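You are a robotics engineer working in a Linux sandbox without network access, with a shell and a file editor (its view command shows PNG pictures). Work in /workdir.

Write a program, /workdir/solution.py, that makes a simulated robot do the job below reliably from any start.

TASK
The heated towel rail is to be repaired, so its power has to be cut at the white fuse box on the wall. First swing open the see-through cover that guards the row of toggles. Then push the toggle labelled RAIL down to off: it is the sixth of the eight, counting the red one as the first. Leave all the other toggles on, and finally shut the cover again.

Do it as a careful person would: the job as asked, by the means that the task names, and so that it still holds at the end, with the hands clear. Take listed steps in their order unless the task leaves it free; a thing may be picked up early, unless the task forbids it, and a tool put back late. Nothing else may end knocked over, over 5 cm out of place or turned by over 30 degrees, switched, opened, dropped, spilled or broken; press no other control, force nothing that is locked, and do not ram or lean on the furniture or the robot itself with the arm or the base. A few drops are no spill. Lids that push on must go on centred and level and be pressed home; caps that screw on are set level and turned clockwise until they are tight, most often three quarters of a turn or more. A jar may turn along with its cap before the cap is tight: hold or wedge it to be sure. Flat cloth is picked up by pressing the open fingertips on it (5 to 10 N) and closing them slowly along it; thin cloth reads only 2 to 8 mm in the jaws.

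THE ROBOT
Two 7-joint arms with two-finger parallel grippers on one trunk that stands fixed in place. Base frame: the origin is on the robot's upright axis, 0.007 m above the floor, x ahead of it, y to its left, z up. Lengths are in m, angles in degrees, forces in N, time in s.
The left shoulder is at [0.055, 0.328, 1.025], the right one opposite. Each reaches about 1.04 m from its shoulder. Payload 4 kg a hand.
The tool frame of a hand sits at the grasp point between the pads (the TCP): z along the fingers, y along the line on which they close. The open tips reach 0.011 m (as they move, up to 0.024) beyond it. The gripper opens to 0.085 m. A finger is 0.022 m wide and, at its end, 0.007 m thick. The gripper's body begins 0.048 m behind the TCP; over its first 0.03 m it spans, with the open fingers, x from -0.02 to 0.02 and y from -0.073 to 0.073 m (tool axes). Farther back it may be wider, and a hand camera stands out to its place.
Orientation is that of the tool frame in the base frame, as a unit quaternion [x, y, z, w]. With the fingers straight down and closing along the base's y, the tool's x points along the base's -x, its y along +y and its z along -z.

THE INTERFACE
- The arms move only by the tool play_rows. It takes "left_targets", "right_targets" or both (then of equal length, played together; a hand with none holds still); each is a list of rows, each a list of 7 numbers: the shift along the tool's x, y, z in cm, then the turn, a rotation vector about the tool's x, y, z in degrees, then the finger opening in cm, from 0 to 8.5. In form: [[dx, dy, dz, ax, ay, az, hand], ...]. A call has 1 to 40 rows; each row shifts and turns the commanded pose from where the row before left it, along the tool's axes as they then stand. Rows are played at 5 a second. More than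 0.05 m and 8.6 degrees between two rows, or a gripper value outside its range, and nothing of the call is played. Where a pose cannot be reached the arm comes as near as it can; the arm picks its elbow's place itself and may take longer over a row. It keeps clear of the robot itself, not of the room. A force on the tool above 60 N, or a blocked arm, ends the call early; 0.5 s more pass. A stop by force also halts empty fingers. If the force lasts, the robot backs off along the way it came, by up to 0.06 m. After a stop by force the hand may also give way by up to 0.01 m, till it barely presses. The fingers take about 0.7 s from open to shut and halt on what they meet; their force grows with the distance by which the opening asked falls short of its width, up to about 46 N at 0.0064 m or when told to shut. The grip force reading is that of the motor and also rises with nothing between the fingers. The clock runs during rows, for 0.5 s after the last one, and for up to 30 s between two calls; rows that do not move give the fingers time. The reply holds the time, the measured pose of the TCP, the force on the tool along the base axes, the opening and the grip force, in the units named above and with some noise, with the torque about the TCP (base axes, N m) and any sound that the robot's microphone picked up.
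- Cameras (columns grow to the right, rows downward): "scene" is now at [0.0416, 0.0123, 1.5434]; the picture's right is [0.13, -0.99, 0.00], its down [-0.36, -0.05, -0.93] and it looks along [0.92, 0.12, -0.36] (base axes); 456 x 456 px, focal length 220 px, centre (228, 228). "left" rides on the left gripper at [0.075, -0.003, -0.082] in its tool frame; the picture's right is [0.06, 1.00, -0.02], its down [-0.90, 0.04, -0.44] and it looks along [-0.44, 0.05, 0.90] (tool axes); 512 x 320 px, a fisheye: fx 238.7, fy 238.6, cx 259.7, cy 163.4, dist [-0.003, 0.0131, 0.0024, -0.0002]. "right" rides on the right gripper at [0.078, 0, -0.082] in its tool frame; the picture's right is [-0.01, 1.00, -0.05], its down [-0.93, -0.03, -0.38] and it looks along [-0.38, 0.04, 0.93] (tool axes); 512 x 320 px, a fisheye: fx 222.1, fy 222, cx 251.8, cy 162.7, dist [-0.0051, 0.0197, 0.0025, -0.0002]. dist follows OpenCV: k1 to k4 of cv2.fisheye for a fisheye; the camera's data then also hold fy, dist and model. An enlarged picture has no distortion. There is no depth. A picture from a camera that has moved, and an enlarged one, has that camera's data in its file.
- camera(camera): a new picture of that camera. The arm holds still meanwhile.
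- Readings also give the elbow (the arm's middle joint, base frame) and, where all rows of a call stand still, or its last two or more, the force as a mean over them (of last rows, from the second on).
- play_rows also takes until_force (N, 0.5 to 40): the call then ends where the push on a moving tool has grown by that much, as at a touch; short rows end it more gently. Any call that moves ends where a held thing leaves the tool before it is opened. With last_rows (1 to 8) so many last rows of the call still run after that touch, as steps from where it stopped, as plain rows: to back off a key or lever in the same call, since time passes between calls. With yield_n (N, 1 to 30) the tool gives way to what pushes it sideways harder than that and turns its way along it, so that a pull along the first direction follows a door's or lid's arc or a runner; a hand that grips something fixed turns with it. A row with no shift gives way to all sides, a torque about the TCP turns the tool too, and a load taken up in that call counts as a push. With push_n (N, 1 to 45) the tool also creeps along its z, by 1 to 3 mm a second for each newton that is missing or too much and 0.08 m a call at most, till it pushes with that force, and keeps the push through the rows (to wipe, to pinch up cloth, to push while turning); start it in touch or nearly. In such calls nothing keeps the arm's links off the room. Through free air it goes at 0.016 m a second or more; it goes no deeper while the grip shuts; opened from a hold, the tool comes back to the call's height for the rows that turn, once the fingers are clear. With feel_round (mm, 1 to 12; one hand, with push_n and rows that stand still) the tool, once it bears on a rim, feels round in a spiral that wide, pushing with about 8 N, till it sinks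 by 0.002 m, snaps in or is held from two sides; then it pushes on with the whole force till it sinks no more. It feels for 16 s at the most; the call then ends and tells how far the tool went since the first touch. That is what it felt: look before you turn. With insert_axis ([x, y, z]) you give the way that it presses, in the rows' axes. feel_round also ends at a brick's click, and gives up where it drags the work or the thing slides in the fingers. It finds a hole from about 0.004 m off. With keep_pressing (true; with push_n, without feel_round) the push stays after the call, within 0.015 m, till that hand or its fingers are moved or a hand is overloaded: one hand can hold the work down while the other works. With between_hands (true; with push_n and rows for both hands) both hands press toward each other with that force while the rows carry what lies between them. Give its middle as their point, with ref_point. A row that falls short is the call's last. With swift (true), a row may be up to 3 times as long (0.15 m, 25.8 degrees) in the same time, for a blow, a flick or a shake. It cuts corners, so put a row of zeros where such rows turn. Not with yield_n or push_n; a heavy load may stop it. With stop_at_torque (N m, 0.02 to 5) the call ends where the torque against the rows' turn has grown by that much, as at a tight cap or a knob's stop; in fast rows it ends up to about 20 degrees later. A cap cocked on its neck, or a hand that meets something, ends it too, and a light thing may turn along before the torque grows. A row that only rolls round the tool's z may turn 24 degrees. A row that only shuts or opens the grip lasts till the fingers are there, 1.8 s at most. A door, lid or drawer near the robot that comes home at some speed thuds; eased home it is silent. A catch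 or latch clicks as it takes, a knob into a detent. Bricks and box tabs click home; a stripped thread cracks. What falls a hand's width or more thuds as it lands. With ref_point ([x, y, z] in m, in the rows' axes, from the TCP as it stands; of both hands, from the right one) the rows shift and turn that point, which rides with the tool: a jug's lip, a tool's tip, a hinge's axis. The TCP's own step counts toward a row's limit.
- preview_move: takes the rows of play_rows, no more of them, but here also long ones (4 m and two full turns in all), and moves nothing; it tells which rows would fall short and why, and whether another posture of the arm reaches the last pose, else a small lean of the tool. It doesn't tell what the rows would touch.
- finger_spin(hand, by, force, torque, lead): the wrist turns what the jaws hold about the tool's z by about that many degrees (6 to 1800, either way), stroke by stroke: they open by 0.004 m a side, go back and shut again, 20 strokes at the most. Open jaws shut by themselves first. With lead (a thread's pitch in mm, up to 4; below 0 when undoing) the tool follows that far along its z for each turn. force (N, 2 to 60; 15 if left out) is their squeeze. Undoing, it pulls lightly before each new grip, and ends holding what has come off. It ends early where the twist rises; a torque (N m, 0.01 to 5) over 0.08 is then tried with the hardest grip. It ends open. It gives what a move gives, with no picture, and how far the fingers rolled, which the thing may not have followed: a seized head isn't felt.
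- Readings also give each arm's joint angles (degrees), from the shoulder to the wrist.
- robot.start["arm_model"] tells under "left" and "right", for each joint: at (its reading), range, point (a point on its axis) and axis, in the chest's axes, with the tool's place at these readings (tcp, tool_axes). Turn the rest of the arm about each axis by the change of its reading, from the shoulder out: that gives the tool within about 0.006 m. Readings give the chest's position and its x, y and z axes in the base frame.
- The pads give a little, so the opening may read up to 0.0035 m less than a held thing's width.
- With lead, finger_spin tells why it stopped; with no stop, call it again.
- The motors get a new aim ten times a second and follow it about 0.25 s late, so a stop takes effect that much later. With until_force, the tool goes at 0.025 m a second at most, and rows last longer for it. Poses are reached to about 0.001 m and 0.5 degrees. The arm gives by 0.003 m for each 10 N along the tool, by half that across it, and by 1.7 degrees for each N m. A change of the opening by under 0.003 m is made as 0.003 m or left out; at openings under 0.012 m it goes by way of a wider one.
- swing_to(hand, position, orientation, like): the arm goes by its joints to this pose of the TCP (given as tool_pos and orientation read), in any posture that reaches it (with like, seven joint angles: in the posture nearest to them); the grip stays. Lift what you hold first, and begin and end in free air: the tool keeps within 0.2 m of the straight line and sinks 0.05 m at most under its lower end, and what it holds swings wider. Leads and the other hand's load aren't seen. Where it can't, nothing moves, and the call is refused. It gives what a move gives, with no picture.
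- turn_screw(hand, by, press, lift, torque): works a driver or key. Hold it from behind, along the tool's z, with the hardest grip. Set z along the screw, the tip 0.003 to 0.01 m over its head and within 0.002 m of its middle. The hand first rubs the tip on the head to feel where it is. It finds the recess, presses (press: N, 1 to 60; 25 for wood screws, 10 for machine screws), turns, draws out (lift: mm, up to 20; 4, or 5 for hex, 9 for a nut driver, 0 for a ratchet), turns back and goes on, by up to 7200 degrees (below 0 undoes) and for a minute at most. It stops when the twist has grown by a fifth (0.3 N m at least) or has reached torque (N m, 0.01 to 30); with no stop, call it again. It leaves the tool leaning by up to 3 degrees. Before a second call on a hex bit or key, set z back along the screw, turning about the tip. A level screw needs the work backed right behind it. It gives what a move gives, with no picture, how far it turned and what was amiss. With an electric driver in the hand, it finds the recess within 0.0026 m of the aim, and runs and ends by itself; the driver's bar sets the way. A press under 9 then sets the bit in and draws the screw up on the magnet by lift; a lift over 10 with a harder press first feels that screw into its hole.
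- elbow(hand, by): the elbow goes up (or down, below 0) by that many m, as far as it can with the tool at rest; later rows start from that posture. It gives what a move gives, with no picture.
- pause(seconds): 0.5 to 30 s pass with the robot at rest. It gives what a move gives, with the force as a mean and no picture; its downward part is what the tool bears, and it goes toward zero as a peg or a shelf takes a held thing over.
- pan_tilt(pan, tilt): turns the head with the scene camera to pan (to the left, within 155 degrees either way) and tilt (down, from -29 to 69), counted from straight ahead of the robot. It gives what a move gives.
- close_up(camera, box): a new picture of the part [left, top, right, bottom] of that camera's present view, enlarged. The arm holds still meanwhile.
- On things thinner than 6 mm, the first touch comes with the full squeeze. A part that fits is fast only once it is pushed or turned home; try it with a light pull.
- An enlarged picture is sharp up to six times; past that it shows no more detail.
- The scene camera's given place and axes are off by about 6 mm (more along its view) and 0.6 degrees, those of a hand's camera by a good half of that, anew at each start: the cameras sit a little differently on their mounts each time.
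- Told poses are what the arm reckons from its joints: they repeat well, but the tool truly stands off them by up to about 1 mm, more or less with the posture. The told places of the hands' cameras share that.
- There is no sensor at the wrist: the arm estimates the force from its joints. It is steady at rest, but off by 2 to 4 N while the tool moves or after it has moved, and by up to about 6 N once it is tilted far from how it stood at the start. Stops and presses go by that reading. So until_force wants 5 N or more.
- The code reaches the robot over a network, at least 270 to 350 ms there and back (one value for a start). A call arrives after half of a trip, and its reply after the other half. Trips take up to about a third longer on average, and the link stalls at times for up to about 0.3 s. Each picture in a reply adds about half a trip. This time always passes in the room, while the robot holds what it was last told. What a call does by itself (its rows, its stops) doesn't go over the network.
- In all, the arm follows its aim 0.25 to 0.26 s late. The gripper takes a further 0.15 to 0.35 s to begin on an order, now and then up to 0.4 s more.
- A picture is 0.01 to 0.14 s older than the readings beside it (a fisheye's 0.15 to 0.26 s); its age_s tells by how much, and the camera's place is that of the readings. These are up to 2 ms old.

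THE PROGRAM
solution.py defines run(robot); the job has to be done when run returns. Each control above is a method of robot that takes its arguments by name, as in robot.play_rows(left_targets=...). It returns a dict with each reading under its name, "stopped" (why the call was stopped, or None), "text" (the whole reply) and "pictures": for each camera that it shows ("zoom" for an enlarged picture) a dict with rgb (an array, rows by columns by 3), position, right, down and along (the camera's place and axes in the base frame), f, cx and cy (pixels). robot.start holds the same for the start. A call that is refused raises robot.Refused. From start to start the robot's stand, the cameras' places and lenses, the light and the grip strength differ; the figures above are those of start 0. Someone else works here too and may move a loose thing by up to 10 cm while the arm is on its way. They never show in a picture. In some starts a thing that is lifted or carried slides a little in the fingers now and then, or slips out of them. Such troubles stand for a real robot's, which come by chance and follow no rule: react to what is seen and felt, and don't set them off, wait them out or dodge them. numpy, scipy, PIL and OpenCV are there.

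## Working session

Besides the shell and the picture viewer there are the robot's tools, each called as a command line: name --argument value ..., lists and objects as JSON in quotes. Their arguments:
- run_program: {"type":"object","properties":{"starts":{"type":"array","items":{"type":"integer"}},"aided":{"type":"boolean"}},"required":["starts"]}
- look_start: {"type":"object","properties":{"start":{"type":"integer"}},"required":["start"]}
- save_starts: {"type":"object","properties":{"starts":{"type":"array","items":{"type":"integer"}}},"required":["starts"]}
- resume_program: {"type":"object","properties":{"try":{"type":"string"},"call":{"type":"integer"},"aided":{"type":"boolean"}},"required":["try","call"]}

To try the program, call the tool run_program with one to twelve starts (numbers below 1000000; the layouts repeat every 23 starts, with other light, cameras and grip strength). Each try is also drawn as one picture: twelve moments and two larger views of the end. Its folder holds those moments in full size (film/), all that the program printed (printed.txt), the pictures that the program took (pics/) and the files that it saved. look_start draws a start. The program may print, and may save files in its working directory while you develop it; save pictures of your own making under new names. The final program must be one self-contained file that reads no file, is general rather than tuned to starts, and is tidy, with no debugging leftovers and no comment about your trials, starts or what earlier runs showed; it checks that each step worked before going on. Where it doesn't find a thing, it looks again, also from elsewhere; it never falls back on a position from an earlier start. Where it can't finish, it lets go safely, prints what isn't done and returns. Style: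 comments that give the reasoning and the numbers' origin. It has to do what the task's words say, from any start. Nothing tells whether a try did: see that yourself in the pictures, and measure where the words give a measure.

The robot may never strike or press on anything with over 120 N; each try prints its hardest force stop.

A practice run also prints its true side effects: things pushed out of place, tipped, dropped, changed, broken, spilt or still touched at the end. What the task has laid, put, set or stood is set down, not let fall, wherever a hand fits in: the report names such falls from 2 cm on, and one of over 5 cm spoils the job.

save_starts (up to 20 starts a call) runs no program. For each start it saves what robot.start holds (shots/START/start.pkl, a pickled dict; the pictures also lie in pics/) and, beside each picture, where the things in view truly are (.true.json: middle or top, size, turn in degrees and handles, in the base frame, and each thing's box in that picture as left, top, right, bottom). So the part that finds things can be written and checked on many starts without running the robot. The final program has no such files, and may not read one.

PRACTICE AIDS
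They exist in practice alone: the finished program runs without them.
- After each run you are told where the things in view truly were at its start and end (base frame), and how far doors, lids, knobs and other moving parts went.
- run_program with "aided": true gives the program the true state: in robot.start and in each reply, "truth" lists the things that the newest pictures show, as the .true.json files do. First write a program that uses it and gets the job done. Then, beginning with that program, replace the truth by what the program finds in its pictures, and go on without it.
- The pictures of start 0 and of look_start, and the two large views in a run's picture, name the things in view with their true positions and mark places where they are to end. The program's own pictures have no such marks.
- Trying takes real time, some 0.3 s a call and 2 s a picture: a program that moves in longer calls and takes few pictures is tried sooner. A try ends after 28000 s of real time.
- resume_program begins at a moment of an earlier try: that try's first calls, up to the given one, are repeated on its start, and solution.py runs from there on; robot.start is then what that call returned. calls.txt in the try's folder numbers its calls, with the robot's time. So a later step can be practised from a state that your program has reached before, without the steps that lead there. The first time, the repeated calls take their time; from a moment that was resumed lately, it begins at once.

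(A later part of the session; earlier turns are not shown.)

View /workdir/runs/008_start0/film.png

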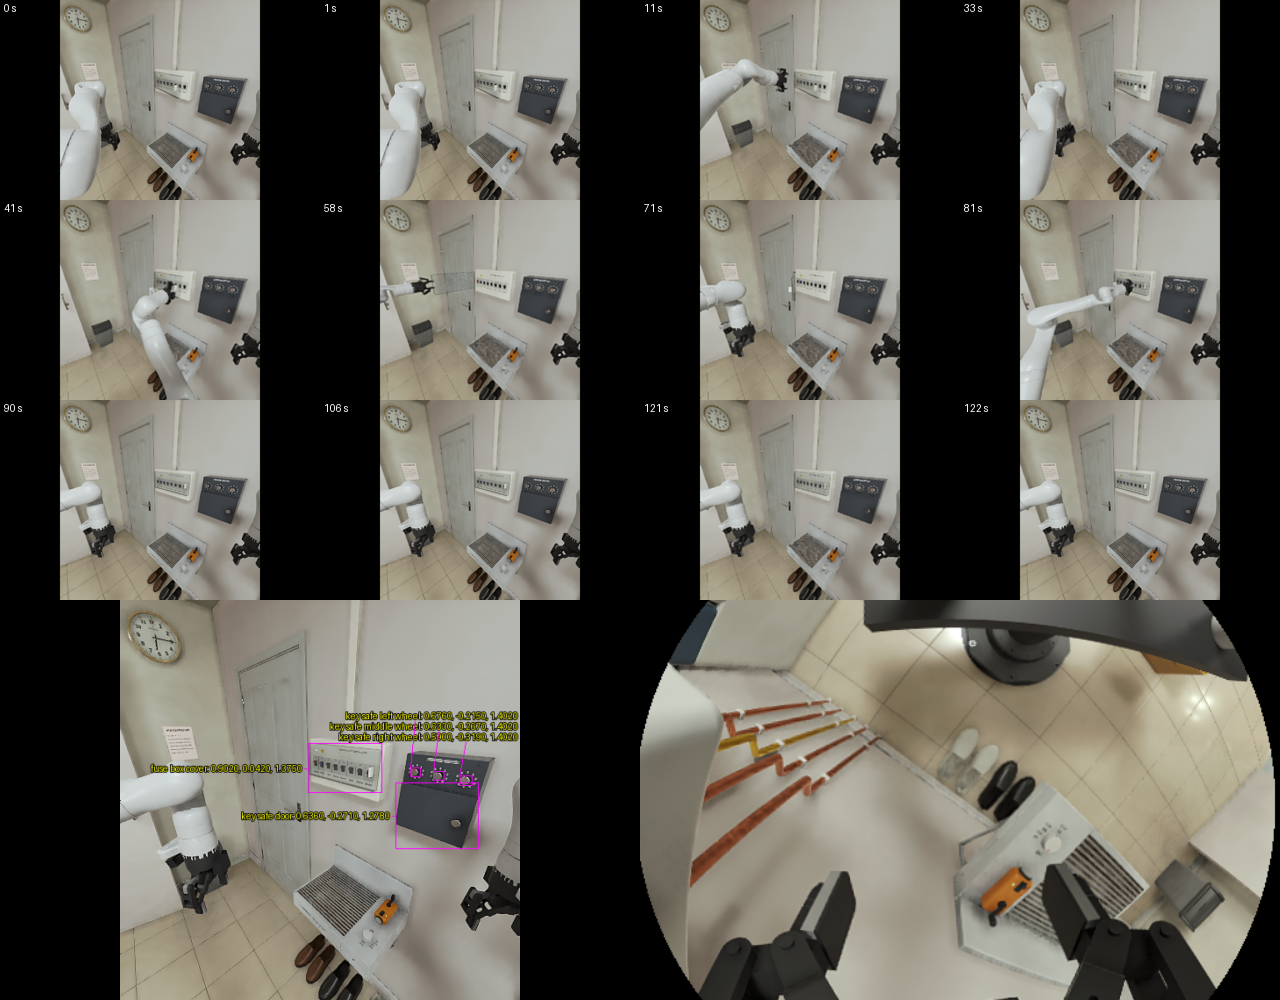

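```bash
cd /workdir && wc main.py dev.py && cat main.py
```

```text
  782  4941 39684 main.py
   57   206  3487 dev.py
  839  5147 43171 total
"""Cut the towel rail's power: open the fuse box's cover, push toggle six down, shut the cover.

The box is found by its row of eight dark slots, the first with a red toggle and the second with
a blue one. Only its proportions are taken as known. Its place, heading and size, and the way the
cameras sit on their mounts, are fitted to the slots' edges in pictures from the head and hands.

The cover's handle is an upright fin. It is pinched by its top and bottom, so that it can pivot
between the pads: no arm here could turn with the cover all the way. The box hangs at the edge of
the arms' reach, so each stroke goes to the arm that reaches it, with a hand-over where needed.
"""
import copy

import cv2
import numpy as np
from scipy import ndimage
from scipy.optimize import least_squares
from scipy.spatial.transform import Rotation

# The box's proportions, triangulated from pictures, in mm at scale 1. Axes: u to the right along
# the wall, n out of it, z up; the origin lies on the hinge, level with the handle's middle.
SLOT_U = 43.3 + 48.0 * np.arange(8)
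RAIL = 5                                    # the sixth toggle, the red one being the first
FACE_N = -20.5                              # the breakers' faces, in which the slots lie
SLOT_HALF, SLOT_TOP, SLOT_BOTTOM = 11.0, -2.8, -32.8
TOGGLE_TIP_N, TOGGLE_HALF_WIDTH, TOGGLE_HALF_HEIGHT = -10.0, 9.0, 5.0
ON_Z, OFF_Z = -10.8, -24.8                  # a toggle's middle at the two ends of its slide
FIN = ((401, 2, -20), (411, 26, 20), 3.0)   # opposite corners and edge radius; turns with the cover
TRAY = ((2, -26, -82), (418, 2, 82), 3.0)   # the see-through cover itself
FIN_PIVOT = (406.0, 15.5, 0.0)              # the middle of the patch that the pads hold
SMALLEST_SCALE = 0.9                        # sizes vary by 8 percent; the smallest box is the nearest

# The task's figures for how far the told camera poses are off (mm along the picture's right, down
# and along, then degrees about them): by the mount, and anew in each posture of an arm.
MOUNT_SIGMA = {"scene": np.array([6, 6, 10, 0.6, 0.6, 0.6]),
               "left": np.array([3.5, 3.5, 5, 0.35, 0.35, 0.35]),
               "right": np.array([3.5, 3.5, 5, 0.35, 0.35, 0.35])}
POSTURE_SIGMA = np.array([0.4, 0.4, 0.4, 0.05, 0.05, 0.05])

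# The hand, in m and tool axes. It works level, closing up and down, its camera to the left (+x).
HANDS = ("left", "right")
PINCH = np.array([-0.0035, 0.0, 0.0115])    # 10 mm behind the tips; off centre, to clear the cover's edge
PAD_CORNER = np.array([-0.011, 0.0, 0.023])  # the corner of the nearly shut tips that is nearest the wall
FIN_JAWS, TOGGLE_JAWS, WIDE_JAWS = 0.068, 0.026, 0.085
WALL_CLEARANCE = 0.25                       # the camera's bracket sweeps 0.14 m round a rolling hand

# Angles in degrees. A heading is the fingers' direction, from square to the wall toward the hinge.
MAX_HEADING = 50.0      # beyond it the gripper's body nears whatever hangs beside the box
MAX_LEAN = 108.0        # heading + cover angle; at about 115 the fingers' sides meet the cover's edge
WIDE_OPEN = 95.0        # past a right angle, yet well short of the hinge's stop
OPEN_ENOUGH = 75.0      # from here on a hand and its camera pass the cover on their way to the toggle
SHUT_WITHIN = 0.8       # 6 mm at the handle: more than the errors of sight and feel, less than the catch

UP = np.array([0.0, 0.0, 1.0])


class Trouble(Exception):
    """A step could not be done."""


# ---------------------------------------------------------------------------------- geometry

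def unit(v):
    return v / np.maximum(np.linalg.norm(v, axis=-1, keepdims=True), 1e-12)


def level(yaw):
    """Level unit vector(s) at that bearing."""
    a = np.radians(yaw)
    return np.stack([np.cos(a), np.sin(a), np.zeros_like(a)], axis=-1)


def bearing(v):
    return float(np.degrees(np.arctan2(v[1], v[0])))


def wall_axes(yaw):
    """Rows u, n, z for a wall (or several) that is faced squarely at that bearing."""
    right = level(yaw - 90.0)
    return np.stack([right, -level(yaw), np.broadcast_to(UP, right.shape)], axis=-2)


def tool_orientation(yaw, pitch=0.0, roll=0.0):
    """Fingers at that bearing and elevation; unrolled, the camera is on their left."""
    z = level(yaw) * np.cos(np.radians(pitch)) + UP * np.sin(np.radians(pitch))
    x = level(yaw + 90.0)
    return (Rotation.from_matrix(np.column_stack([x, np.cross(z, x), z]))
            * Rotation.from_euler("z", roll, degrees=True))


class Box:
    """Where the fuse box hangs and how large it is."""

    def __init__(self, hinge, yaw, scale):
        self.hinge, self.yaw, self.scale = np.asarray(hinge, float), float(yaw), float(scale)
        self.out = -level(self.yaw)
        self.mm = self.scale / 1000.0

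    def point(self, local, angle=0.0):
        """Base-frame place of model points; of the cover's, when it is open by that angle."""
        return self.hinge + self.mm * np.asarray(local, float) @ wall_axes(self.yaw - angle)

    def local(self, point, angle=0.0):
        return wall_axes(self.yaw - angle) @ (point - self.hinge) / self.mm

    def cover_angle(self, fin_pivot):
        """The cover's angle that puts the fin's pivot at this place."""
        return bearing(self.local(fin_pivot)) - bearing(FIN_PIVOT)


# ------------------------------------------------------------------------------------ seeing

class View:
    """A picture with its camera."""

    def __init__(self, camera, picture):
        self.camera = camera
        self.position = np.array(picture["position"], float)
        self.axes = np.column_stack([picture["right"], picture["down"], picture["along"]])
        self.f, self.dist = picture["f"], picture.get("dist")
        self.centre = np.array([picture["cx"], picture["cy"]]) - 0.5    # as an array index
        self.size = np.array(picture["rgb"].shape[1::-1])
        # In logarithms a contrast is the same in any light and under any colour cast.
        self.colour = cv2.GaussianBlur(np.log(picture["rgb"].astype(np.float32) + 10), (0, 0), 0.8)
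        self.shade = self.colour.mean(axis=2)
        # Edges are placed in plain grey: the logarithm would draw them toward their dark side.
        self.grey = cv2.GaussianBlur(picture["rgb"].astype(np.float32).mean(axis=2), (0, 0), 0.7)

    def moved(self, by):
        """The same picture, its camera shifted (mm) and turned (degrees) in its own axes."""
        view = copy.copy(self)
        view.position = self.position + self.axes @ by[:3] / 1000.0
        view.axes = self.axes @ cv2.Rodrigues(np.radians(by[3:]))[0]
        return view

    def project(self, points):
        p = (points - self.position) @ self.axes
        xy = p[..., :2] / np.maximum(p[..., 2:], 1e-3)
        if self.dist is not None:
            theta = np.arctan(np.linalg.norm(xy, axis=-1, keepdims=True))
            xy = unit(xy) * theta * np.polyval([*self.dist[::-1], 1.0], theta ** 2)
        return self.centre + self.f * xy

    def ray(self, pixel):
        return unit(self.axes @ np.append((pixel - self.centre) / self.f, 1.0))

    def shows(self, pixels):
        return ((pixels >= 3) & (pixels <= self.size - 4)).all(axis=-1)


def sample(image, pixels, order=1):
    return ndimage.map_coordinates(image, [pixels[..., 1], pixels[..., 0]], order=order, mode="nearest")


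def row_score(view, hinges, yaws, scale):
    """For each guess at the box, 0 to 1: are the eight slots darker than the faces round them?"""
    # A slot's middle, then the face below, above and on both sides of it.
    spots = [(0, -19), (0, -41), (0, 5), (-16.5, -29), (16.5, -29)]
    probes = np.array([(u + du, FACE_N, z) for u in SLOT_U for du, z in spots]) * scale / 1000.0
    pixels = view.project(hinges[:, None] + probes @ wall_axes(yaws)).reshape(len(hinges), 8, -1, 2)
    shade = sample(view.shade, pixels)
    contrast = np.maximum(shade[..., 1:].min(axis=-1) - shade[..., 0], 0.0)
    # Behind the cover a slot is about half as bright as its face: a contrast of 0.7.
    return (np.tanh(contrast / 0.4) * view.shows(pixels).all(axis=-1)).mean(axis=1)


def find_row(view, scale):
    """Search a whole picture for the toggles: from each red spot, try all headings and distances."""
    def tint(a, b):
        ratio = view.colour[..., a] - view.colour[..., b]
        return ratio - cv2.blur(ratio, (61, 61))

    red, blue = tint(0, 1), cv2.dilate(tint(2, 0), np.ones((5, 5)))
    labels, count = ndimage.label(red > 0.18)       # half of what the red toggle shows through the cover
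    strength = ndimage.maximum(red, labels, np.arange(1, count + 1)) if count else []
    # These steps move the row's far end by less than a quarter of a slot.
    slants, distances = (g.ravel() for g in np.meshgrid(np.arange(-74.0, 75.0, 2.0),
                                                        np.geomspace(0.2, 1.7, 180)))
    toggle_n = (FACE_N + TOGGLE_TIP_N) / 2
    first = np.array([SLOT_U[0], toggle_n, ON_Z]) * scale / 1000.0
    found, best = None, 0.5
    for label in np.argsort(strength)[::-1][:15] + 1:
        ray = view.ray(np.array(ndimage.center_of_mass(red, labels, label))[::-1])
        yaws = bearing(ray) + slants
        hinges = view.position + distances[:, None] * ray - first @ wall_axes(yaws)
        scores = row_score(view, hinges, yaws, scale)
        box = Box(hinges[scores.argmax()], yaws[scores.argmax()], scale)
        second = view.project(box.point([(SLOT_U[1], toggle_n, ON_Z)]))
        if scores.max() > best and sample(blue, second)[0] > 0.15:
            found, best = box, scores.max()
    return found


def snap_to_row(view, box):
    """Slide a nearly right box along the wall onto the slots, by less than half their pitch."""
    steps = np.arange(-20.0, 21.0, 2.0)
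    hinges = box.point([(u, 0.0, z) for u in steps for z in steps])
    scores = row_score(view, hinges, np.full(len(hinges), box.yaw), box.scale)
    return Box(hinges[scores >= 0.9 * scores.max()].mean(axis=0), box.yaw, box.scale)


class SlotEdges:
    """Points on the slots' rims, each with the dark-to-light step that one picture shows near it."""

    def __init__(self, view, box, within):
        rim = [(du, SLOT_BOTTOM, 0, -1) for du in (-7, 0, 7)]
        rim += [(side * SLOT_HALF, z, side, 0) for side in (-1, 1) for z in (-30, -27, -24)]
        if box.local(view.position)[2] > ON_Z:      # from below, the toggles hide the top rims
            rim += [(du, SLOT_TOP, 0, 1) for du in (-7, 0, 7)]
        points = np.array([(u + du, FACE_N, z) for u in SLOT_U for du, z, _, _ in rim])
        outward = np.array([(du, 0, dz) for _, _, du, dz in rim] * len(SLOT_U))
        pixels = view.project(box.point(points))
        along = unit(view.project(box.point(points + outward[:, ::-1])) - pixels)
        across = view.project(box.point(points + outward)) - pixels
        across -= along * (across * along).sum(axis=1, keepdims=True)
        normals = unit(across)
        reach = np.maximum(within * np.linalg.norm(across, axis=1), 1.5)
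        line = pixels[:, None] + normals[:, None] * np.outer(reach, np.linspace(-1, 1, 61))[..., None]
        light, dark = (sum(sample(view.grey, line + (side * normals + k * along)[:, None], order=3)
                           for k in (-1, 0, 1)) / 3 for side in (0.7, -0.7))
        step = light - dark
        peak = step.argmax(axis=1)
        good = view.shows(pixels) & (step.max(axis=1) > 5.0) & (peak > 0) & (peak < 60)   # 5: over the grain
        self.tried = len(points)
        self.points, self.normals = points[good], normals[good]
        self.pixels = line[np.arange(len(peak)), peak][good]

    def misses(self, view, box):
        """How far the model's rims lie from the steps, in pixels."""
        return ((view.project(box.point(self.points)) - self.pixels) * self.normals).sum(axis=1)

    def residuals(self, view, box, sigma=0.5):
        """The misses under a Cauchy loss: glare, the fin and the fingers make false steps."""
        r = self.misses(view, box) / sigma
        return np.sign(r) * np.sqrt(np.log1p(r * r))


def trace_slots(view, box):
    """The slots' edges in one picture, closing in from a rough box; None if they aren't there."""
    freedom = np.array([50.0, 50.0, 50.0, 3.0, 3.0, 3.0])      # as rough as find_row may be
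    x = np.zeros(6)
    for within, sigma in ((8.0, 1.5), (4.0, 0.7), (2.5, 0.5)):
        edges = SlotEdges(view.moved(x * freedom), box, within)
        x = least_squares(lambda y: np.append(edges.residuals(view.moved(y * freedom), box, sigma), y),
                          x, max_nfev=40).x
    fits = np.abs(edges.misses(view.moved(x * freedom), box)) < 0.8
    edges.points, edges.normals, edges.pixels = edges.points[fits], edges.normals[fits], edges.pixels[fits]
    return edges if fits.sum() >= 0.45 * edges.tried else None


def adjust(box, traced):
    """Fit the box and the cameras' mounts to all (view, edges). Also gives the worst view's miss."""
    cameras = list(MOUNT_SIGMA)
    # The box is left nearly free. One picture can't tell its size, so it keeps the one given.
    sigma = np.concatenate([[0.5, 0.5, 0.5, 30.0, 0.3 if len(traced) > 1 else 1e-6],
                            *MOUNT_SIGMA.values(), np.tile(POSTURE_SIGMA, len(traced))])

    def unpack(x):
        y = x * sigma
        offsets = y[5:].reshape(-1, 6)
        fitted = Box(box.hinge + y[:3], box.yaw + y[3], box.scale + y[4])
        mounts = dict(zip(cameras, offsets))
        misses = [edges.misses(view.moved(mounts[view.camera] + posture), fitted)
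                  for (view, edges), posture in zip(traced, offsets[len(cameras):])]
        return fitted, mounts, misses

    x = least_squares(lambda y: np.concatenate([*(m / 0.5 for m in unpack(y)[2]), y]),
                      np.zeros(len(sigma)), method="lm").x
    fitted, mounts, misses = unpack(x)
    return fitted, mounts, max(np.sqrt(np.mean(m ** 2)) for m in misses)


def outline(block, eye, spacing):
    """Points on a rounded block's outline as seen from the eye, with the outline's direction."""
    low, high, radius = np.array(block[0]) + block[2], np.array(block[1]) - block[2], block[2]
    points, directions = [], []
    for axis, a, b in ((0, 1, 2), (1, 0, 2), (2, 0, 1)):
        count = max(int((high[axis] - low[axis]) / spacing), 1)
        for at_a, sees_a in ((low[a], eye[a] < low[a]), (high[a], eye[a] > high[a])):
            for at_b, sees_b in ((low[b], eye[b] < low[b]), (high[b], eye[b] > high[b])):
                if sees_a != sees_b:        # an edge between a seen and a hidden face
                    edge = np.empty((count, 3))
                    edge[:, axis] = np.linspace(low[axis], high[axis], 2 * count + 1)[1::2]
                    edge[:, a], edge[:, b] = at_a, at_b
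                    bulge = unit(np.cross(np.eye(3)[axis], edge[0] - eye))
                    points.append(edge + radius * bulge * np.sign(bulge @ (edge[0] - (low + high) / 2)))
< truncated lines 290-484 >
...          for k in range(count):
                axes = orientation * Rotation.from_rotvec(turn * k / count, degrees=True)
                rows.append([*axes.inv().apply(goal - position) * 100.0 / count, *turn / count])
            position, orientation = goal, facing
        return self.play(rows, **options)

    def is_at(self, pose, within):
        position, orientation = self.pose
        return (np.linalg.norm(position - pose[0]) < within
                and np.degrees((orientation.inv() * pose[1]).magnitude()) < 2.5)

    def travel(self, poses):
        """Go through free air; True once it stands at the last pose."""
        if self.follow(poses) and not self.is_at(poses[-1], 0.004):
            self.follow(poses[-1:])
        return self.is_at(poses[-1], 0.004)

    def creep(self, poses):
        """Go the last centimetres, halting at a touch; True if it came to the last pose."""
        # 10 N is clear of the 2 to 4 N by which the force reading wanders in motion.
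        if self.follow(poses, step=0.005, until_force=10) and not self.is_at(poses[-1], 0.001):
            self.follow(poses[-1:], step=0.002, until_force=10)
        return self.is_at(poses[-1], 0.003)

    def push(self, direction, force, free_way, step):
        """Push until the force has grown by that much; True if it did. The stop eases it off again."""
        position, orientation = self.pose
        # At its softest the outstretched arm gives about 1.6 mm for each newton.
        goal = position + direction * (free_way + 0.0016 * force)
        step = max(step, np.linalg.norm(goal - position) / 39)      # one call: the growth counts per call
        return not self.follow([(goal, orientation)], step=step, until_force=force)

    def set_jaws(self, opening):
        self.jaws = opening
        self.play([np.zeros(6)])

    def make_ready(self, box):
        """Roll the hanging hand, away from the wall, till its camera is on the left."""
        position, orientation = self.pose
        shortfall = WALL_CLEARANCE - (position - box.hinge) @ box.out
        if shortfall > 0:
            position = position + shortfall * box.out
            self.travel([(position, orientation)])
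        rest = position, tool_orientation(0.0, -90.0)
        roll = (orientation.inv() * rest[1]).as_rotvec(degrees=True)[2]
        # Of the two ways round, take the one that leaves the last joint nearer its middle.
        joint = self.reading[f"{self.hand}_joint angles"][6]
        roll = min((roll, roll - 360.0 * np.sign(roll)), key=lambda r: abs(joint + self.roll_sense * r))
        count = int(abs(roll) / 15.0) + 1
        self.play([[0, 0, 0, 0, 0, roll / count]] * count)
        if not self.travel([rest]):
            raise Trouble(f"the {self.hand} hand could not be turned for the work")
        self.rest = rest

    def withdraw(self):
        """Leave the work the way it came, slowly at first, and go to rest."""
        way, self.way_back = self.way_back, []
        if way:
            self.follow(way[:-1], step=0.012)
        self.jaws = WIDE_JAWS
        if self.rest is not None and not self.is_at(self.rest, 0.02):
            self.travel(way[-1:] + [self.rest])
            if not self.is_at(self.rest, 0.02):
                raise Trouble(f"the {self.hand} arm did not get back to its rest")


# ----------------------------------------------------------------------------------- the job

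class Job:
    def __init__(self, robot):
        self.sight = Sight(robot)
        self.arms = [Arm(robot, hand) for hand in HANDS]
        self.angle = None       # the cover's, as last seen or felt
        self.spans = {}         # for each arm, the cover's angles between which it reaches the fin

    @property
    def box(self):
        return self.sight.box

    # Finding the box

    def locate(self):
        self.sight.search()
        self.find_cover()
        middle = self.box.point((SLOT_U.mean(), 200.0, 0.0))
        self.survey(min(self.arms, key=lambda arm: np.linalg.norm(middle - arm.shoulder)))
        for arm in self.arms:
            reached = [a for a in np.arange(0.0, WIDE_OPEN + 0.5) if self.fin_pose(arm, a) is not None]
            if reached:
                self.spans[arm] = min(reached), max(reached)
        if not any(low == 0.0 for low, _ in self.spans.values()):
            raise Trouble("the cover's handle is out of reach")

    def find_cover(self):
        """Find the cover's angle with the head: near where it was, else over all its swing."""
        if self.angle is not None:
            seen = self.sight.cover_angle("scene", self.angle - 6.0, self.angle + 6.0)
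            if seen is not None:
                self.angle = seen
                return
        for low in (-1.0, 20.0, 45.0, 80.0):
            seen = self.sight.cover_angle("scene", low, 25.0 + 1.2 * low)
            if seen is not None:
                self.angle = seen
                return
        raise Trouble("the cover's handle was not seen")

    def viewpoint(self, arm, swing, roll):
        """A pose, clear of the cover, from which the hand's camera looks at the row."""
        middle = self.box.point((SLOT_U.mean(), FACE_N, ON_Z))
        heading = np.clip(bearing(middle - arm.shoulder) - self.box.yaw, 22.0, 42.0) + swing
        # 0.14 m before the cover's edge leaves room for the fin and the open fingers.
        jut = TRAY[1][0] * self.box.mm * np.sin(np.radians(self.angle)) if self.angle < OPEN_ENOUGH else 0.0
        clearance = max(0.2, jut + 0.14)
        poses = []
        for pitch in range(-15, 36, 5):
            facing = tool_orientation(self.box.yaw + heading, pitch, roll)
            position, gaze = middle - facing.apply(arm.eye), facing.apply(arm.gaze)
            back = (clearance - (position - self.box.hinge) @ self.box.out) / (gaze @ self.box.out)
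            poses.append((position + back * gaze, facing))
        return min(poses, key=lambda pose: abs(arm.slack(pose) - 0.16))     # elbow near a right angle

    def survey(self, arm):
        """Look at the row with a hand turned three ways: that tells its camera's mount from the box's place."""
        if self.sight.count(arm.hand) >= 3:
            return
        arm.make_ready(self.box)
        for swing, roll in ((0, 0), (20, 45), (-18, 30), (15, -40), (-15, -25), (22, 0), (0, 55), (-10, 10)):
            arm.travel([self.viewpoint(arm, swing, roll)])
            self.sight.measure(arm.hand)
            if self.sight.count(arm.hand) >= 4:
                break
        arm.withdraw()
        if self.sight.count(arm.hand) < 3:
            raise Trouble(f"the {arm.hand} hand's camera did not make out the toggles")

    # The cover

    def fin_pose(self, arm, angle, offset=0.0):
        """The pose that pinches the fin at that angle of the cover, or stands off it; None if out of reach."""
        point = self.box.point(FIN_PIVOT, angle) + offset
        options = []
        # The hand always leans a little to the cover's free edge, which keeps its camera off the cover.
        steepest = MAX_HEADING if np.linalg.norm(offset) > 0.02 else min(MAX_HEADING, MAX_LEAN - angle)
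        for heading in np.arange(steepest, max(10.0 - angle, -10.0), -1.0):
            facing = tool_orientation(self.box.yaw + heading)
            options.append(((point - facing.apply(PINCH), facing), ((heading - 20.0) / 25.0) ** 2))
        # To press the cover home the arm needs some reach to spare.
        return arm.easiest(options, np.interp(angle, [30.0, 60.0], [0.022, 0.007]))[0]

    def way_to_fin(self, arm):
        """Poses from 0.15 m off to the fin: along the fingers, but never from behind the cover's plane."""
        grip = self.fin_pose(arm, self.angle)
        if grip is None:
            raise Trouble("the cover's handle is out of reach")
        yaw = min(bearing(grip[1].apply(UP)), self.box.yaw - self.angle + 80.0)
        way = [self.fin_pose(arm, self.angle, -gap * level(yaw)) for gap in (0.15, 0.06, 0.03)]
        if any(pose is None for pose in way):
            raise Trouble("there is no way to the cover's handle")
        return way + [grip]

    def holds_fin(self, arm):
        # The pads give by up to 3.5 mm.
        return abs(arm.width - (FIN[1][2] - FIN[0][2]) * self.box.mm) < 0.005

    def felt_angle(self, arm):
        position, orientation = arm.pose
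        return self.box.cover_angle(position + orientation.apply(PINCH))

    def take_fin(self, arm):
        """Go up to the fin, check its place from there and pinch it; True if it is held."""
        way = self.way_to_fin(arm)
        arm.jaws, arm.way_back = FIN_JAWS, way[1::-1]
        if not arm.travel(way[:2]):
            return False
        seen = self.sight.cover_angle(arm.hand, self.angle - 3.0, self.angle + 3.0)
        if seen is not None and bearing(way[1][1].apply(UP)) - self.box.yaw + self.angle > 60.0:
            self.angle = seen
            way = self.way_to_fin(arm)
        arm.way_back = way[2::-1]
        if not arm.creep(way[2:]):
            return False
        arm.set_jaws(0.0)
        return self.holds_fin(arm)

    def swing(self, arm, end):
        """Lead the held fin along its arc, and press the cover home if it is to be shut."""
        stop = max(end, 2.0)        # the last 14 mm go by feel
        origin = self.fin_pose(arm, self.angle)
        angles = np.linspace(self.angle, stop, int(abs(stop - self.angle) / 2.5) + 2)
        poses = [self.fin_pose(arm, a) for a in angles[1:]]
        if self.angle < 2.0:        # ease it out of the catch
            arm.follow(poses[:1], step=0.003, origin=origin)
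            origin, poses = (None if arm.reading["stopped"] else poses[0]), poses[1:]
        arm.follow(poses, step=0.025, origin=origin)
        if end == 0.0 and self.holds_fin(arm) and self.felt_angle(arm) < 6.0:
            for force in (12, 25, 40):      # no harder than the catch needs; it may need 36 N
                arm.push(-self.box.out, force, 0.02, step=0.002)
                if self.felt_angle(arm) < SHUT_WITHIN / 2 or not self.holds_fin(arm):
                    break
        self.angle = self.felt_angle(arm)
        return self.holds_fin(arm)

    def next_stroke(self, goal):
        """The arm that takes the cover nearest the goal, and the angle at which it is to let go."""
        def short_of(arm, angle):
            return abs(np.clip(angle, *self.spans[arm]) - angle)

        able = [arm for arm in self.spans if short_of(arm, max(self.angle, 0.0)) < 1.5]
        if not able:
            raise Trouble("the cover's handle is out of reach")
        arm = min(able, key=lambda a: (short_of(a, goal), a.rest is None))
        if short_of(arm, goal) == 0.0:
            return arm, goal
        # Hand over in the middle of what both arms reach.
        lows, highs = zip(*self.spans.values())
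        return arm, (max(lows) + min(highs)) / 2

    def move_cover(self, goal, within):
        for _ in range(6):      # two strokes at most, and some to spare for a miss or a slip
            if abs(self.angle - goal) < within:
                return
            arm, end = self.next_stroke(goal)
            self.survey(arm)
            led = self.take_fin(arm) and self.swing(arm, end)
            arm.set_jaws(FIN_JAWS)
            arm.withdraw()
            if not led or end == 0.0:
                self.find_cover()

    def open_cover(self):
        self.move_cover(max(high for _, high in self.spans.values()), 5.0)
        if self.angle < OPEN_ENOUGH:
            raise Trouble(f"the cover opened by only {self.angle:.0f} degrees")

    def shut_cover(self):
        self.move_cover(0.0, SHUT_WITHIN)
        if self.angle >= SHUT_WITHIN:
            raise Trouble(f"the cover stays open by {self.angle:.0f} degrees")

    # The toggle

    def toggle_pose(self, arm, gap=0.002):
        """The (pose, cost) with a finger above and one below the toggle, the tips that far off the face.

        The upper finger's flat rubber pad does the pushing: a finger's sloping back would slide off.
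        """
        options = []
        for heading in np.arange(5.0, MAX_HEADING + 0.5):
            # Square to the wall the tip's middle belongs over the toggle; at 45 degrees, its corner.
            aside = TOGGLE_HALF_WIDTH * (1.0 - heading / 45.0)
            corner = self.box.point((SLOT_U[RAIL] + aside, FACE_N, ON_Z)) + gap * self.box.out
            # Pointing up gains reach, but each degree takes the upper tip 0.5 mm back off the toggle.
            for pitch in range(7):
                facing = tool_orientation(self.box.yaw + heading, pitch)
                options.append(((corner - facing.apply(PAD_CORNER), facing),
                                ((heading - 12.0) / 25.0) ** 2 + (pitch / 2.5) ** 2))
        return arm.easiest(options)

    def push_toggle(self, arm, gap):
        """One go at the toggle; True if it was felt to come to a stop at the slot's lower end."""
        position, facing = self.toggle_pose(arm, gap)[0]
        back = -facing.apply(UP)
        way = [(position + distance * back, facing) for distance in (0.16, 0.035, 0.0)]
        arm.jaws, arm.way_back = TOGGLE_JAWS, way[1::-1]
        if not (arm.travel(way[:2]) and arm.creep(way[2:])):
            return False
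        # The TCP's height when the upper pad lies on a toggle that is off.
        lowest = position[2] - arm.width / 2 + (TOGGLE_HALF_HEIGHT + OFF_Z - ON_Z) * self.box.mm
        for force in (18, 29, 40):      # no harder than it needs; a switch may need 36 N
            stopped = arm.push(-UP, force, arm.pose[0][2] - lowest, step=0.003)
            left = arm.pose[0][2] - lowest
            if left < 0.001 or not stopped:
                break
        # Draw out level with the toggle as it now stands, so that the lower finger can't lift it.
        drop = (arm.pose[0][2] + 0.004 - position[2]) * UP
        arm.way_back = [(place + drop, facing) for place, _ in way[::-1]]
        return stopped and abs(left) < 0.004

    def switch_off(self):
        arm = min(self.arms, key=lambda a: self.toggle_pose(a)[1])
        if self.toggle_pose(arm)[0] is None:
            raise Trouble("the toggle is out of reach")
        self.survey(arm)
        for gap in (0.002, 0.0005, -0.001):     # after a miss, reach deeper
            felt_off = self.push_toggle(arm, gap)
            arm.withdraw()
            if felt_off and not self.sight.toggle_is_on(RAIL):
                return
        raise Trouble("the RAIL toggle did not go down")


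def run(robot):
    job = Job(robot)
    steps = [("find the fuse box", job.locate), ("open the cover", job.open_cover),
             ("switch RAIL off", job.switch_off), ("shut the cover", job.shut_cover)]
    for k, (_, step) in enumerate(steps):
        try:
            step()
        except (Trouble, robot.Refused) as trouble:
            print(f"Stopped: {trouble}. Not done: {', '.join(name for name, _ in steps[k:])}.")
            return
    print("Done: RAIL is off and the cover is shut.")
```

```bash
cd /workdir && cat dev.py && cat kin.py && ls runs | tail -20
```

```text
# ---- development wrapper: logs only
import pickle as _pk, time as _tm
_LOG=[]; _DATA=[]; _T={}
def _log(*a): _LOG.append(' '.join(str(x) for x in a))
def _r(v,n=1): return np.round(np.asarray(v,float),n).tolist()
class _Spy:
    def __init__(s,r): s._r=r; s.start=r.start; s.Refused=r.Refused; s._tr(r.start)
    def _tr(s,r):
        for x in r.get('truth') or []: _T[x['name']]=x
    def __getattr__(s,n):
        def f(**k):
            r=getattr(s._r,n)(**k); s._tr(r)
            if n=='play_rows':
                h='left' if 'left_targets' in k else 'right'
                ex=[l[:110] for l in r['text'].split('\n') if not l.startswith(('left_','right_','clock','chest','head','left joints','right joints','stops so'))]
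                b=_T.get('job').box
                _log('  ',h[0],len(k[h+'_targets']),k.get('until_force',''),'t',r['clock'],_r(b.local(np.array(r[h+'_tool_pos']))),'F',_r(wall_axes(b.yaw)@r[h+'_force'],0),'w',r[h+'_grip_width'],'q',[int(v) for v in r[h+'_joint angles']],'el',[int(v) for v in b.local(np.array(r[h+'_elbow']))],_now(),_T.get('towel rail breaker',{}).get('now'),*ex)
            if n=='close_up': _T['pic']=(k['camera'],r['pictures']['zoom'])
            return r
        return f
def _now(): return _T.get('fuse box cover',{}).get('now')
def _true():
    c=_T.get('c0')
    if not c: return None
    h=np.array(c['handles'][0]);p=np.array(c['pivot'])
    return Box([p[0],p[1],h[2]],(bearing(h-p)+c['now']+92.25+180)%360-180,np.linalg.norm((h-p)[:2])/.4055)
def _wrap(o,n,after):
    g=getattr(o,n) if not isinstance(o,dict) else o[n]
    def f(*a,**k):
        t=_tm.process_time(); r=g(*a,**k); after(r,_tm.process_time()-t,*a); return r
    if isinstance(o,dict): o[n]=f
    else: setattr(o,n,f)
def _bx(b): return None if b is None else (b.hinge,b.yaw,b.scale)
def _m(r,t,s,cam):
    tb=_true(); _DATA.append(('measure',_T['pic'],r,_bx(s.box),_bx(tb)))
    _log('MEASURE',cam,r,'%.1fs'%t,'n',len(s.traced[-1][1].points) if r else '', 'scale %.3f'%s.box.scale,'mount',_r(s.mounts[cam],2),*(['err fin',_r(tb.local(s.box.point(FIN_PIVOT))-FIN_PIVOT),'hinge',_r(tb.local(s.box.hinge))] if tb else []))
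def _c(r,t,view,box,angles):
    a=angles[r.argmax()]; far=abs(angles-a)>.8
    _DATA.append(('cover',_T['pic'],(view.position,view.axes),_bx(box),angles,_now()))
    _log('COVER',view.camera,'%.1fs'%t,'%.1f'%a,'true',_now(),'score %.2f next %.2f'%(r.max(),r[far].max() if far.any() else 0))
def _g(r,t,view,box,i):
    _DATA.append(('toggle',_T['pic'],(view.position,view.axes),_bx(box))); _log('TOGGLE',i,'%.2f'%r)
_wrap(Sight,'measure',_m); _wrap(globals(),'cover_scores',_c); _wrap(globals(),'toggle_reading',_g)
_wrap(Job,'__init__',lambda r,t,s,*a:_T.update(job=s))
_wrap(Job,'locate',lambda r,t,s:_log('SPANS','%.1fs'%t,{a.hand:_r(v) for a,v in s.spans.items()}))
_wrap(Job,'swing',lambda r,t,s,arm,end:_log('SWING',arm.hand,end,r,'felt %.1f'%s.angle,'true',_now()))
_wrap(Job,'take_fin',lambda r,t,s,arm:_log('TAKE',arm.hand,r))
_wrap(Job,'push_toggle',lambda r,t,s,arm,gap:_log('PUSH',arm.hand,gap,r,'heading %.0f'%(bearing(arm.pose[1].apply(UP))-s.box.yaw),'pitch %.1f'%np.degrees(arm.pose[1].apply(UP)[2])))
_wrap(Arm,'withdraw',lambda r,t,s:_T['job'].sight.cover_angle('scene',_T['job'].angle-6,_T['job'].angle+6))
_run=run
def run(robot):
    spy=_Spy(robot); _T['c0']=_T.get('fuse box cover')
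    try: _run(spy)
    finally:
        open('log.txt','w').write('\n'.join(_LOG)+'\n'); _pk.dump(_DATA,open('data.pkl','wb'))
import json,pickle,numpy as np
from scipy.spatial.transform import Rotation as Rot
from scipy.optimize import least_squares
np.set_printoptions(precision=3,suppress=True,linewidth=200)
def layout(i):
    t=json.load(open(f'shots/{i}/pics/000_scene.true.json'))['things']
    d=pickle.load(open(f'shots/{i}/start.pkl','rb'))
    c=[x for x in t if x['name']=='fuse box cover'][0]
    h=np.array(c['handles'][0]);p=np.array(c['pivot'])
    R=np.linalg.norm((h-p)[:2]); yaw=np.degrees(np.arctan2(*(h-p)[1::-1]))+c['now']+90+2.25
    return d,np.array([p[0],p[1],h[2]]),R,yaw,c['now']
def dirv(a): a=np.radians(a); return np.array([np.cos(a),np.sin(a),0])
if __name__=='__main__':
  S=np.array([.055,.328,1.025])
  for i in range(23):
    d,p,R,yaw,now=layout(i)
    out=[]
    for th in (0,30,60,80,100):
        h=p+R*dirv(yaw-92.25-th)
        out.append([np.linalg.norm(h-.31*dirv(yaw-k*th)-S) for k in (0,.3,1)])
    tg=p+R*(.70*dirv(yaw-90)+.04*dirv(yaw))
    print(i,*np.array(out).T,'toggle %.3f'%np.linalg.norm(tg-.33*dirv(yaw)-S))
003_start0
003_start16
004_start1
004_start6
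005_start6
006_start6
007_start6
008_start0
008_start11
```

```bash
cd /workdir && sed -n 283,490p main.py
```

```text
                    edge[:, a], edge[:, b] = at_a, at_b
                    bulge = unit(np.cross(np.eye(3)[axis], edge[0] - eye))
                    points.append(edge + radius * bulge * np.sign(bulge @ (edge[0] - (low + high) / 2)))
                    directions.append(np.tile(np.eye(3)[axis], (count, 1)))
    if not points:
        return np.empty((0, 3)), np.empty((0, 3))
    return np.concatenate(points), np.concatenate(directions)


def cover_scores(view, box, angles):
    """For each angle, 0 to 1: how much of the fin's and the tray's outline lies on like edges."""
    smooth = cv2.GaussianBlur(view.grey, (0, 0), 1.0)
    gx, gy = (cv2.Sobel(smooth, cv2.CV_32F, *d) / (8 * (cv2.blur(smooth, (15, 15)) + 10))
              for d in ((1, 0), (0, 1)))
    # White on off-white: an edge counts from a slope of one percent a pixel on.
    edges = cv2.Canny((gx * 1e4).astype(np.int16), (gy * 1e4).astype(np.int16), 60, 120, L2gradient=True)
    distance, nearest = ndimage.distance_transform_edt(edges == 0, return_indices=True)
    normal = np.arctan2(gy, gx)[tuple(nearest)]
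    scores = np.zeros(len(angles))
    for k, angle in enumerate(angles):
        eye = box.local(view.position, angle)
        tolerance = max(1.2, view.f / np.linalg.norm(eye - FIN_PIVOT))      # a millimetre, in pixels
        for block, spacing, weight in ((FIN, 2.0, 0.6), (TRAY, 5.0, 0.4)):
            points, directions = outline(block, eye, spacing)
            pixels = view.project(box.point(points, angle))
            along = view.project(box.point(points + directions, angle)) - pixels
            seen = view.shows(pixels)
            alike = np.sin(sample(normal, pixels, order=0) - np.arctan2(along[:, 1], along[:, 0])) ** 16
            near = np.exp(-0.5 * (sample(distance, pixels) / tolerance) ** 2)
            # A few points at the picture's rim mustn't pass for a whole outline.
            scores[k] += weight * (alike * near)[seen].sum() / max(seen.sum(), 35)
    return scores


def toggle_reading(view, box, index):
    """Above 0 if the toggle looks on, below 0 if off; near 0 if this view can't tell.

    Black on black shows only from aslant, where the toggle's tip juts out over the light face.
    """
    eye = box.local(view.position)
    side = np.sign(SLOT_U[index] - eye[0])
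    shades = []
    for z in (ON_Z, OFF_Z):
        tip = np.array([SLOT_U[index] + side * TOGGLE_HALF_WIDTH, TOGGLE_TIP_N, z])
        behind = eye + (tip - eye) * (FACE_N - eye[1]) / (tip[1] - eye[1])
        behind[0] = (behind[0] + SLOT_U[index] + side * SLOT_HALF) / 2
        strip = behind + np.outer([-2, -1, 0, 1, 2], UP)
        shades.append(sample(view.shade, view.project(box.point(strip))).mean())
    return shades[1] - shades[0]


class Sight:
    """Takes the pictures and keeps what they tell of the box and of the cameras."""

    def __init__(self, robot):
        self.robot = robot
        self.box = None
        self.traced = []
        self.mounts = {camera: np.zeros(6) for camera in MOUNT_SIGMA}

    def count(self, camera):
        return sum(view.camera == camera for view, _ in self.traced)

    def whole(self, camera):
        return View(camera, self.robot.camera(camera=camera)["pictures"][camera])

    def enlarged(self, whole, middle, half):
        half = min(half, whole.size.min() / 2)
        middle = np.clip(middle, half, whole.size - half)
        frame = [int(v) for v in (*(middle - half), *(middle + half))]
        return View(whole.camera, self.robot.close_up(camera=whole.camera, box=frame)["pictures"]["zoom"])

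    def look_at(self, camera, points, margin=1.1):
        whole = self.whole(camera)
        pixels = whole.moved(self.mounts[camera]).project(points)
        half = max(margin * np.ptp(pixels, axis=0).max() / 2, whole.size.max() / 12)    # sharp to six times
        return self.enlarged(whole, (pixels.min(axis=0) + pixels.max(axis=0)) / 2, half)

    def look_at_row(self, camera, margin=1.1):
        return self.look_at(camera, self.box.point([(u, FACE_N, z) for u in (0, 420) for z in (-60, 30)]),
                            margin)

    def search(self):
        """Find the box with the head: tile by tile from the middle out, then turned elsewhere."""
        pan, tilt = self.robot.start["head pan, tilt"]
        for turn in (0, 25, -25, 70, -70):
            if turn:
                self.robot.pan_tilt(pan=float(np.clip(pan + turn, -150, 150)), tilt=tilt)
            whole = self.whole("scene")
            # Within the arms' reach the row spans under a fifth of the picture, the tiles' overlap.
            half = whole.size.min() / 5
            tiles = [(i, j) for i in (0, 0.75, -0.75, 1.5, -1.5) for j in (0, -1.2, 1.2)]
            for tile in sorted(tiles, key=np.linalg.norm):
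                view = self.enlarged(whole, whole.size / 2 + half * np.array(tile), half)
                self.box = find_row(view, SMALLEST_SCALE)
                if self.box is not None and self.measure("scene"):
                    return
        raise Trouble("the fuse box was not found")

    def measure(self, camera):
        """Add a picture of the row to the fit; False if it doesn't show the row or doesn't agree."""
        sized = len(self.traced) > 1        # till then the box may hang a fifth farther off
        view = self.look_at_row(camera, 1.1 if sized or camera == "scene" else 1.6)
        rough = snap_to_row(view, self.box) if sized else find_row(view, self.box.scale)
        edges = None if rough is None else trace_slots(view, rough)
        if edges is None:
            return False
        box, mounts, miss = adjust(self.box, self.traced + [(view, edges)])
        if miss > 0.7 or any(np.abs(mounts[c] / MOUNT_SIGMA[c]).max() > 4.5 for c in mounts):
            return False
        self.box, self.mounts = box, mounts
        self.traced.append((view, edges))
        return True

    def cover_angle(self, camera, low, high):
        """The cover's angle if this camera sees it between the two; else None."""
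        angles = np.arange(max(low, -1.0), high, 0.1)
        corners = [(u, n, z) for u in (370, 430) for n in (-30, 30) for z in (-45, 45)]
        view = self.look_at(camera, np.concatenate([self.box.point(corners, a) for a in angles[::10]]))
        scores = cover_scores(view.moved(self.mounts[camera]), self.box, angles)
        return float(angles[scores.argmax()]) if scores.max() > 0.4 else None

    def toggle_is_on(self, index):
        """True only if the head plainly sees the toggle up."""
        view = self.look_at("scene", self.box.point([(SLOT_U[index], FACE_N, ON_Z)]))
        return toggle_reading(view.moved(self.mounts["scene"]), self.box, index) > 0.15


# ------------------------------------------------------------------------------------ moving

class Arm:
    """One arm: what it reaches, and moves through poses, each a (position, Rotation) of the TCP."""

    def __init__(self, robot, hand):
        self.robot, self.hand = robot, hand
        self.reading = robot.start
        self.jaws = WIDE_JAWS
        self.rest = None        # where it waits, hanging down, once it has been made ready
        self.way_back = []      # the poses by which it leaves its present work
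        model = robot.start["arm_model"][hand]
        shoulder, elbow, wrist = (np.array(model["point"][k]) for k in (1, 3, 5))
        self.shoulder = robot.start["chest position"] + shoulder @ np.array(robot.start["chest axes"])
        self.stretched = np.linalg.norm(elbow - shoulder) + np.linalg.norm(wrist - elbow)
        self.hand_length = np.linalg.norm(model["tcp"] - wrist)
        self.roll_sense = np.sign(np.dot(model["axis"][6], model["tcp"] - wrist))
        position, orientation = self.pose
        picture = robot.start["pictures"][hand]
        self.eye = orientation.inv().apply(picture["position"] - position)
        self.gaze = orientation.inv().apply(np.array(picture["along"]))

    @property
    def pose(self):
        return (np.array(self.reading[f"{self.hand}_tool_pos"]),
                Rotation.from_quat(self.reading[f"{self.hand}_orientation"]))

    @property
    def width(self):
        return self.reading[f"{self.hand}_grip_width"]

    def slack(self, pose):
        """By how much the wrist could still go out from the shoulder at this pose."""
        wrist = pose[0] - pose[1].apply([0.0, 0.0, self.hand_length])
        return self.stretched - np.linalg.norm(wrist - self.shoulder)

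    def easiest(self, options, least_slack=0.007):
        """Of (pose, awkwardness), the best (pose, cost) in reach, or (None, inf).

        7 mm of slack leave the elbow bent by 16 degrees; more is worth some awkwardness.
        """
        best = None, np.inf
        for pose, awkwardness in options:
            slack = self.slack(pose)
            cost = awkwardness + (max(0.07 - slack, 0.0) / 0.04) ** 2
            if slack >= least_slack and cost < best[1]:
                best = pose, cost
        return best

    def play(self, rows, **options):
        """Play rows of shift and turn at the present opening; True if they weren't stopped."""
        rows = [[*map(float, row), 100.0 * self.jaws] for row in rows]
        for k in range(0, len(rows), 40):
            self.reading = self.robot.play_rows(**{f"{self.hand}_targets": rows[k:k + 40]}, **options)
            if self.reading["stopped"]:
                return False
        return True

    def follow(self, poses, step=0.03, origin=None, **options):
        """Go through the poses in rows of at most step.

        Rows add to the commanded pose. In contact give the last planned pose as the origin: counted
        from the measured one, what the arm has given way would be added again with each call.
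        """
        position, orientation = origin or self.pose
        rows = []
        for goal, facing in poses:
            turn = (orientation.inv() * facing).as_rotvec(degrees=True)
            count = int(max(np.linalg.norm(goal - position) / step, np.linalg.norm(turn) / 7.0)) + 1
            for k in range(count):
                axes = orientation * Rotation.from_rotvec(turn * k / count, degrees=True)
                rows.append([*axes.inv().apply(goal - position) * 100.0 / count, *turn / count])
            position, orientation = goal, facing
        return self.play(rows, **options)

    def is_at(self, pose, within):
        position, orientation = self.pose
        return (np.linalg.norm(position - pose[0]) < within
                and np.degrees((orientation.inv() * pose[1]).magnitude()) < 2.5)
```

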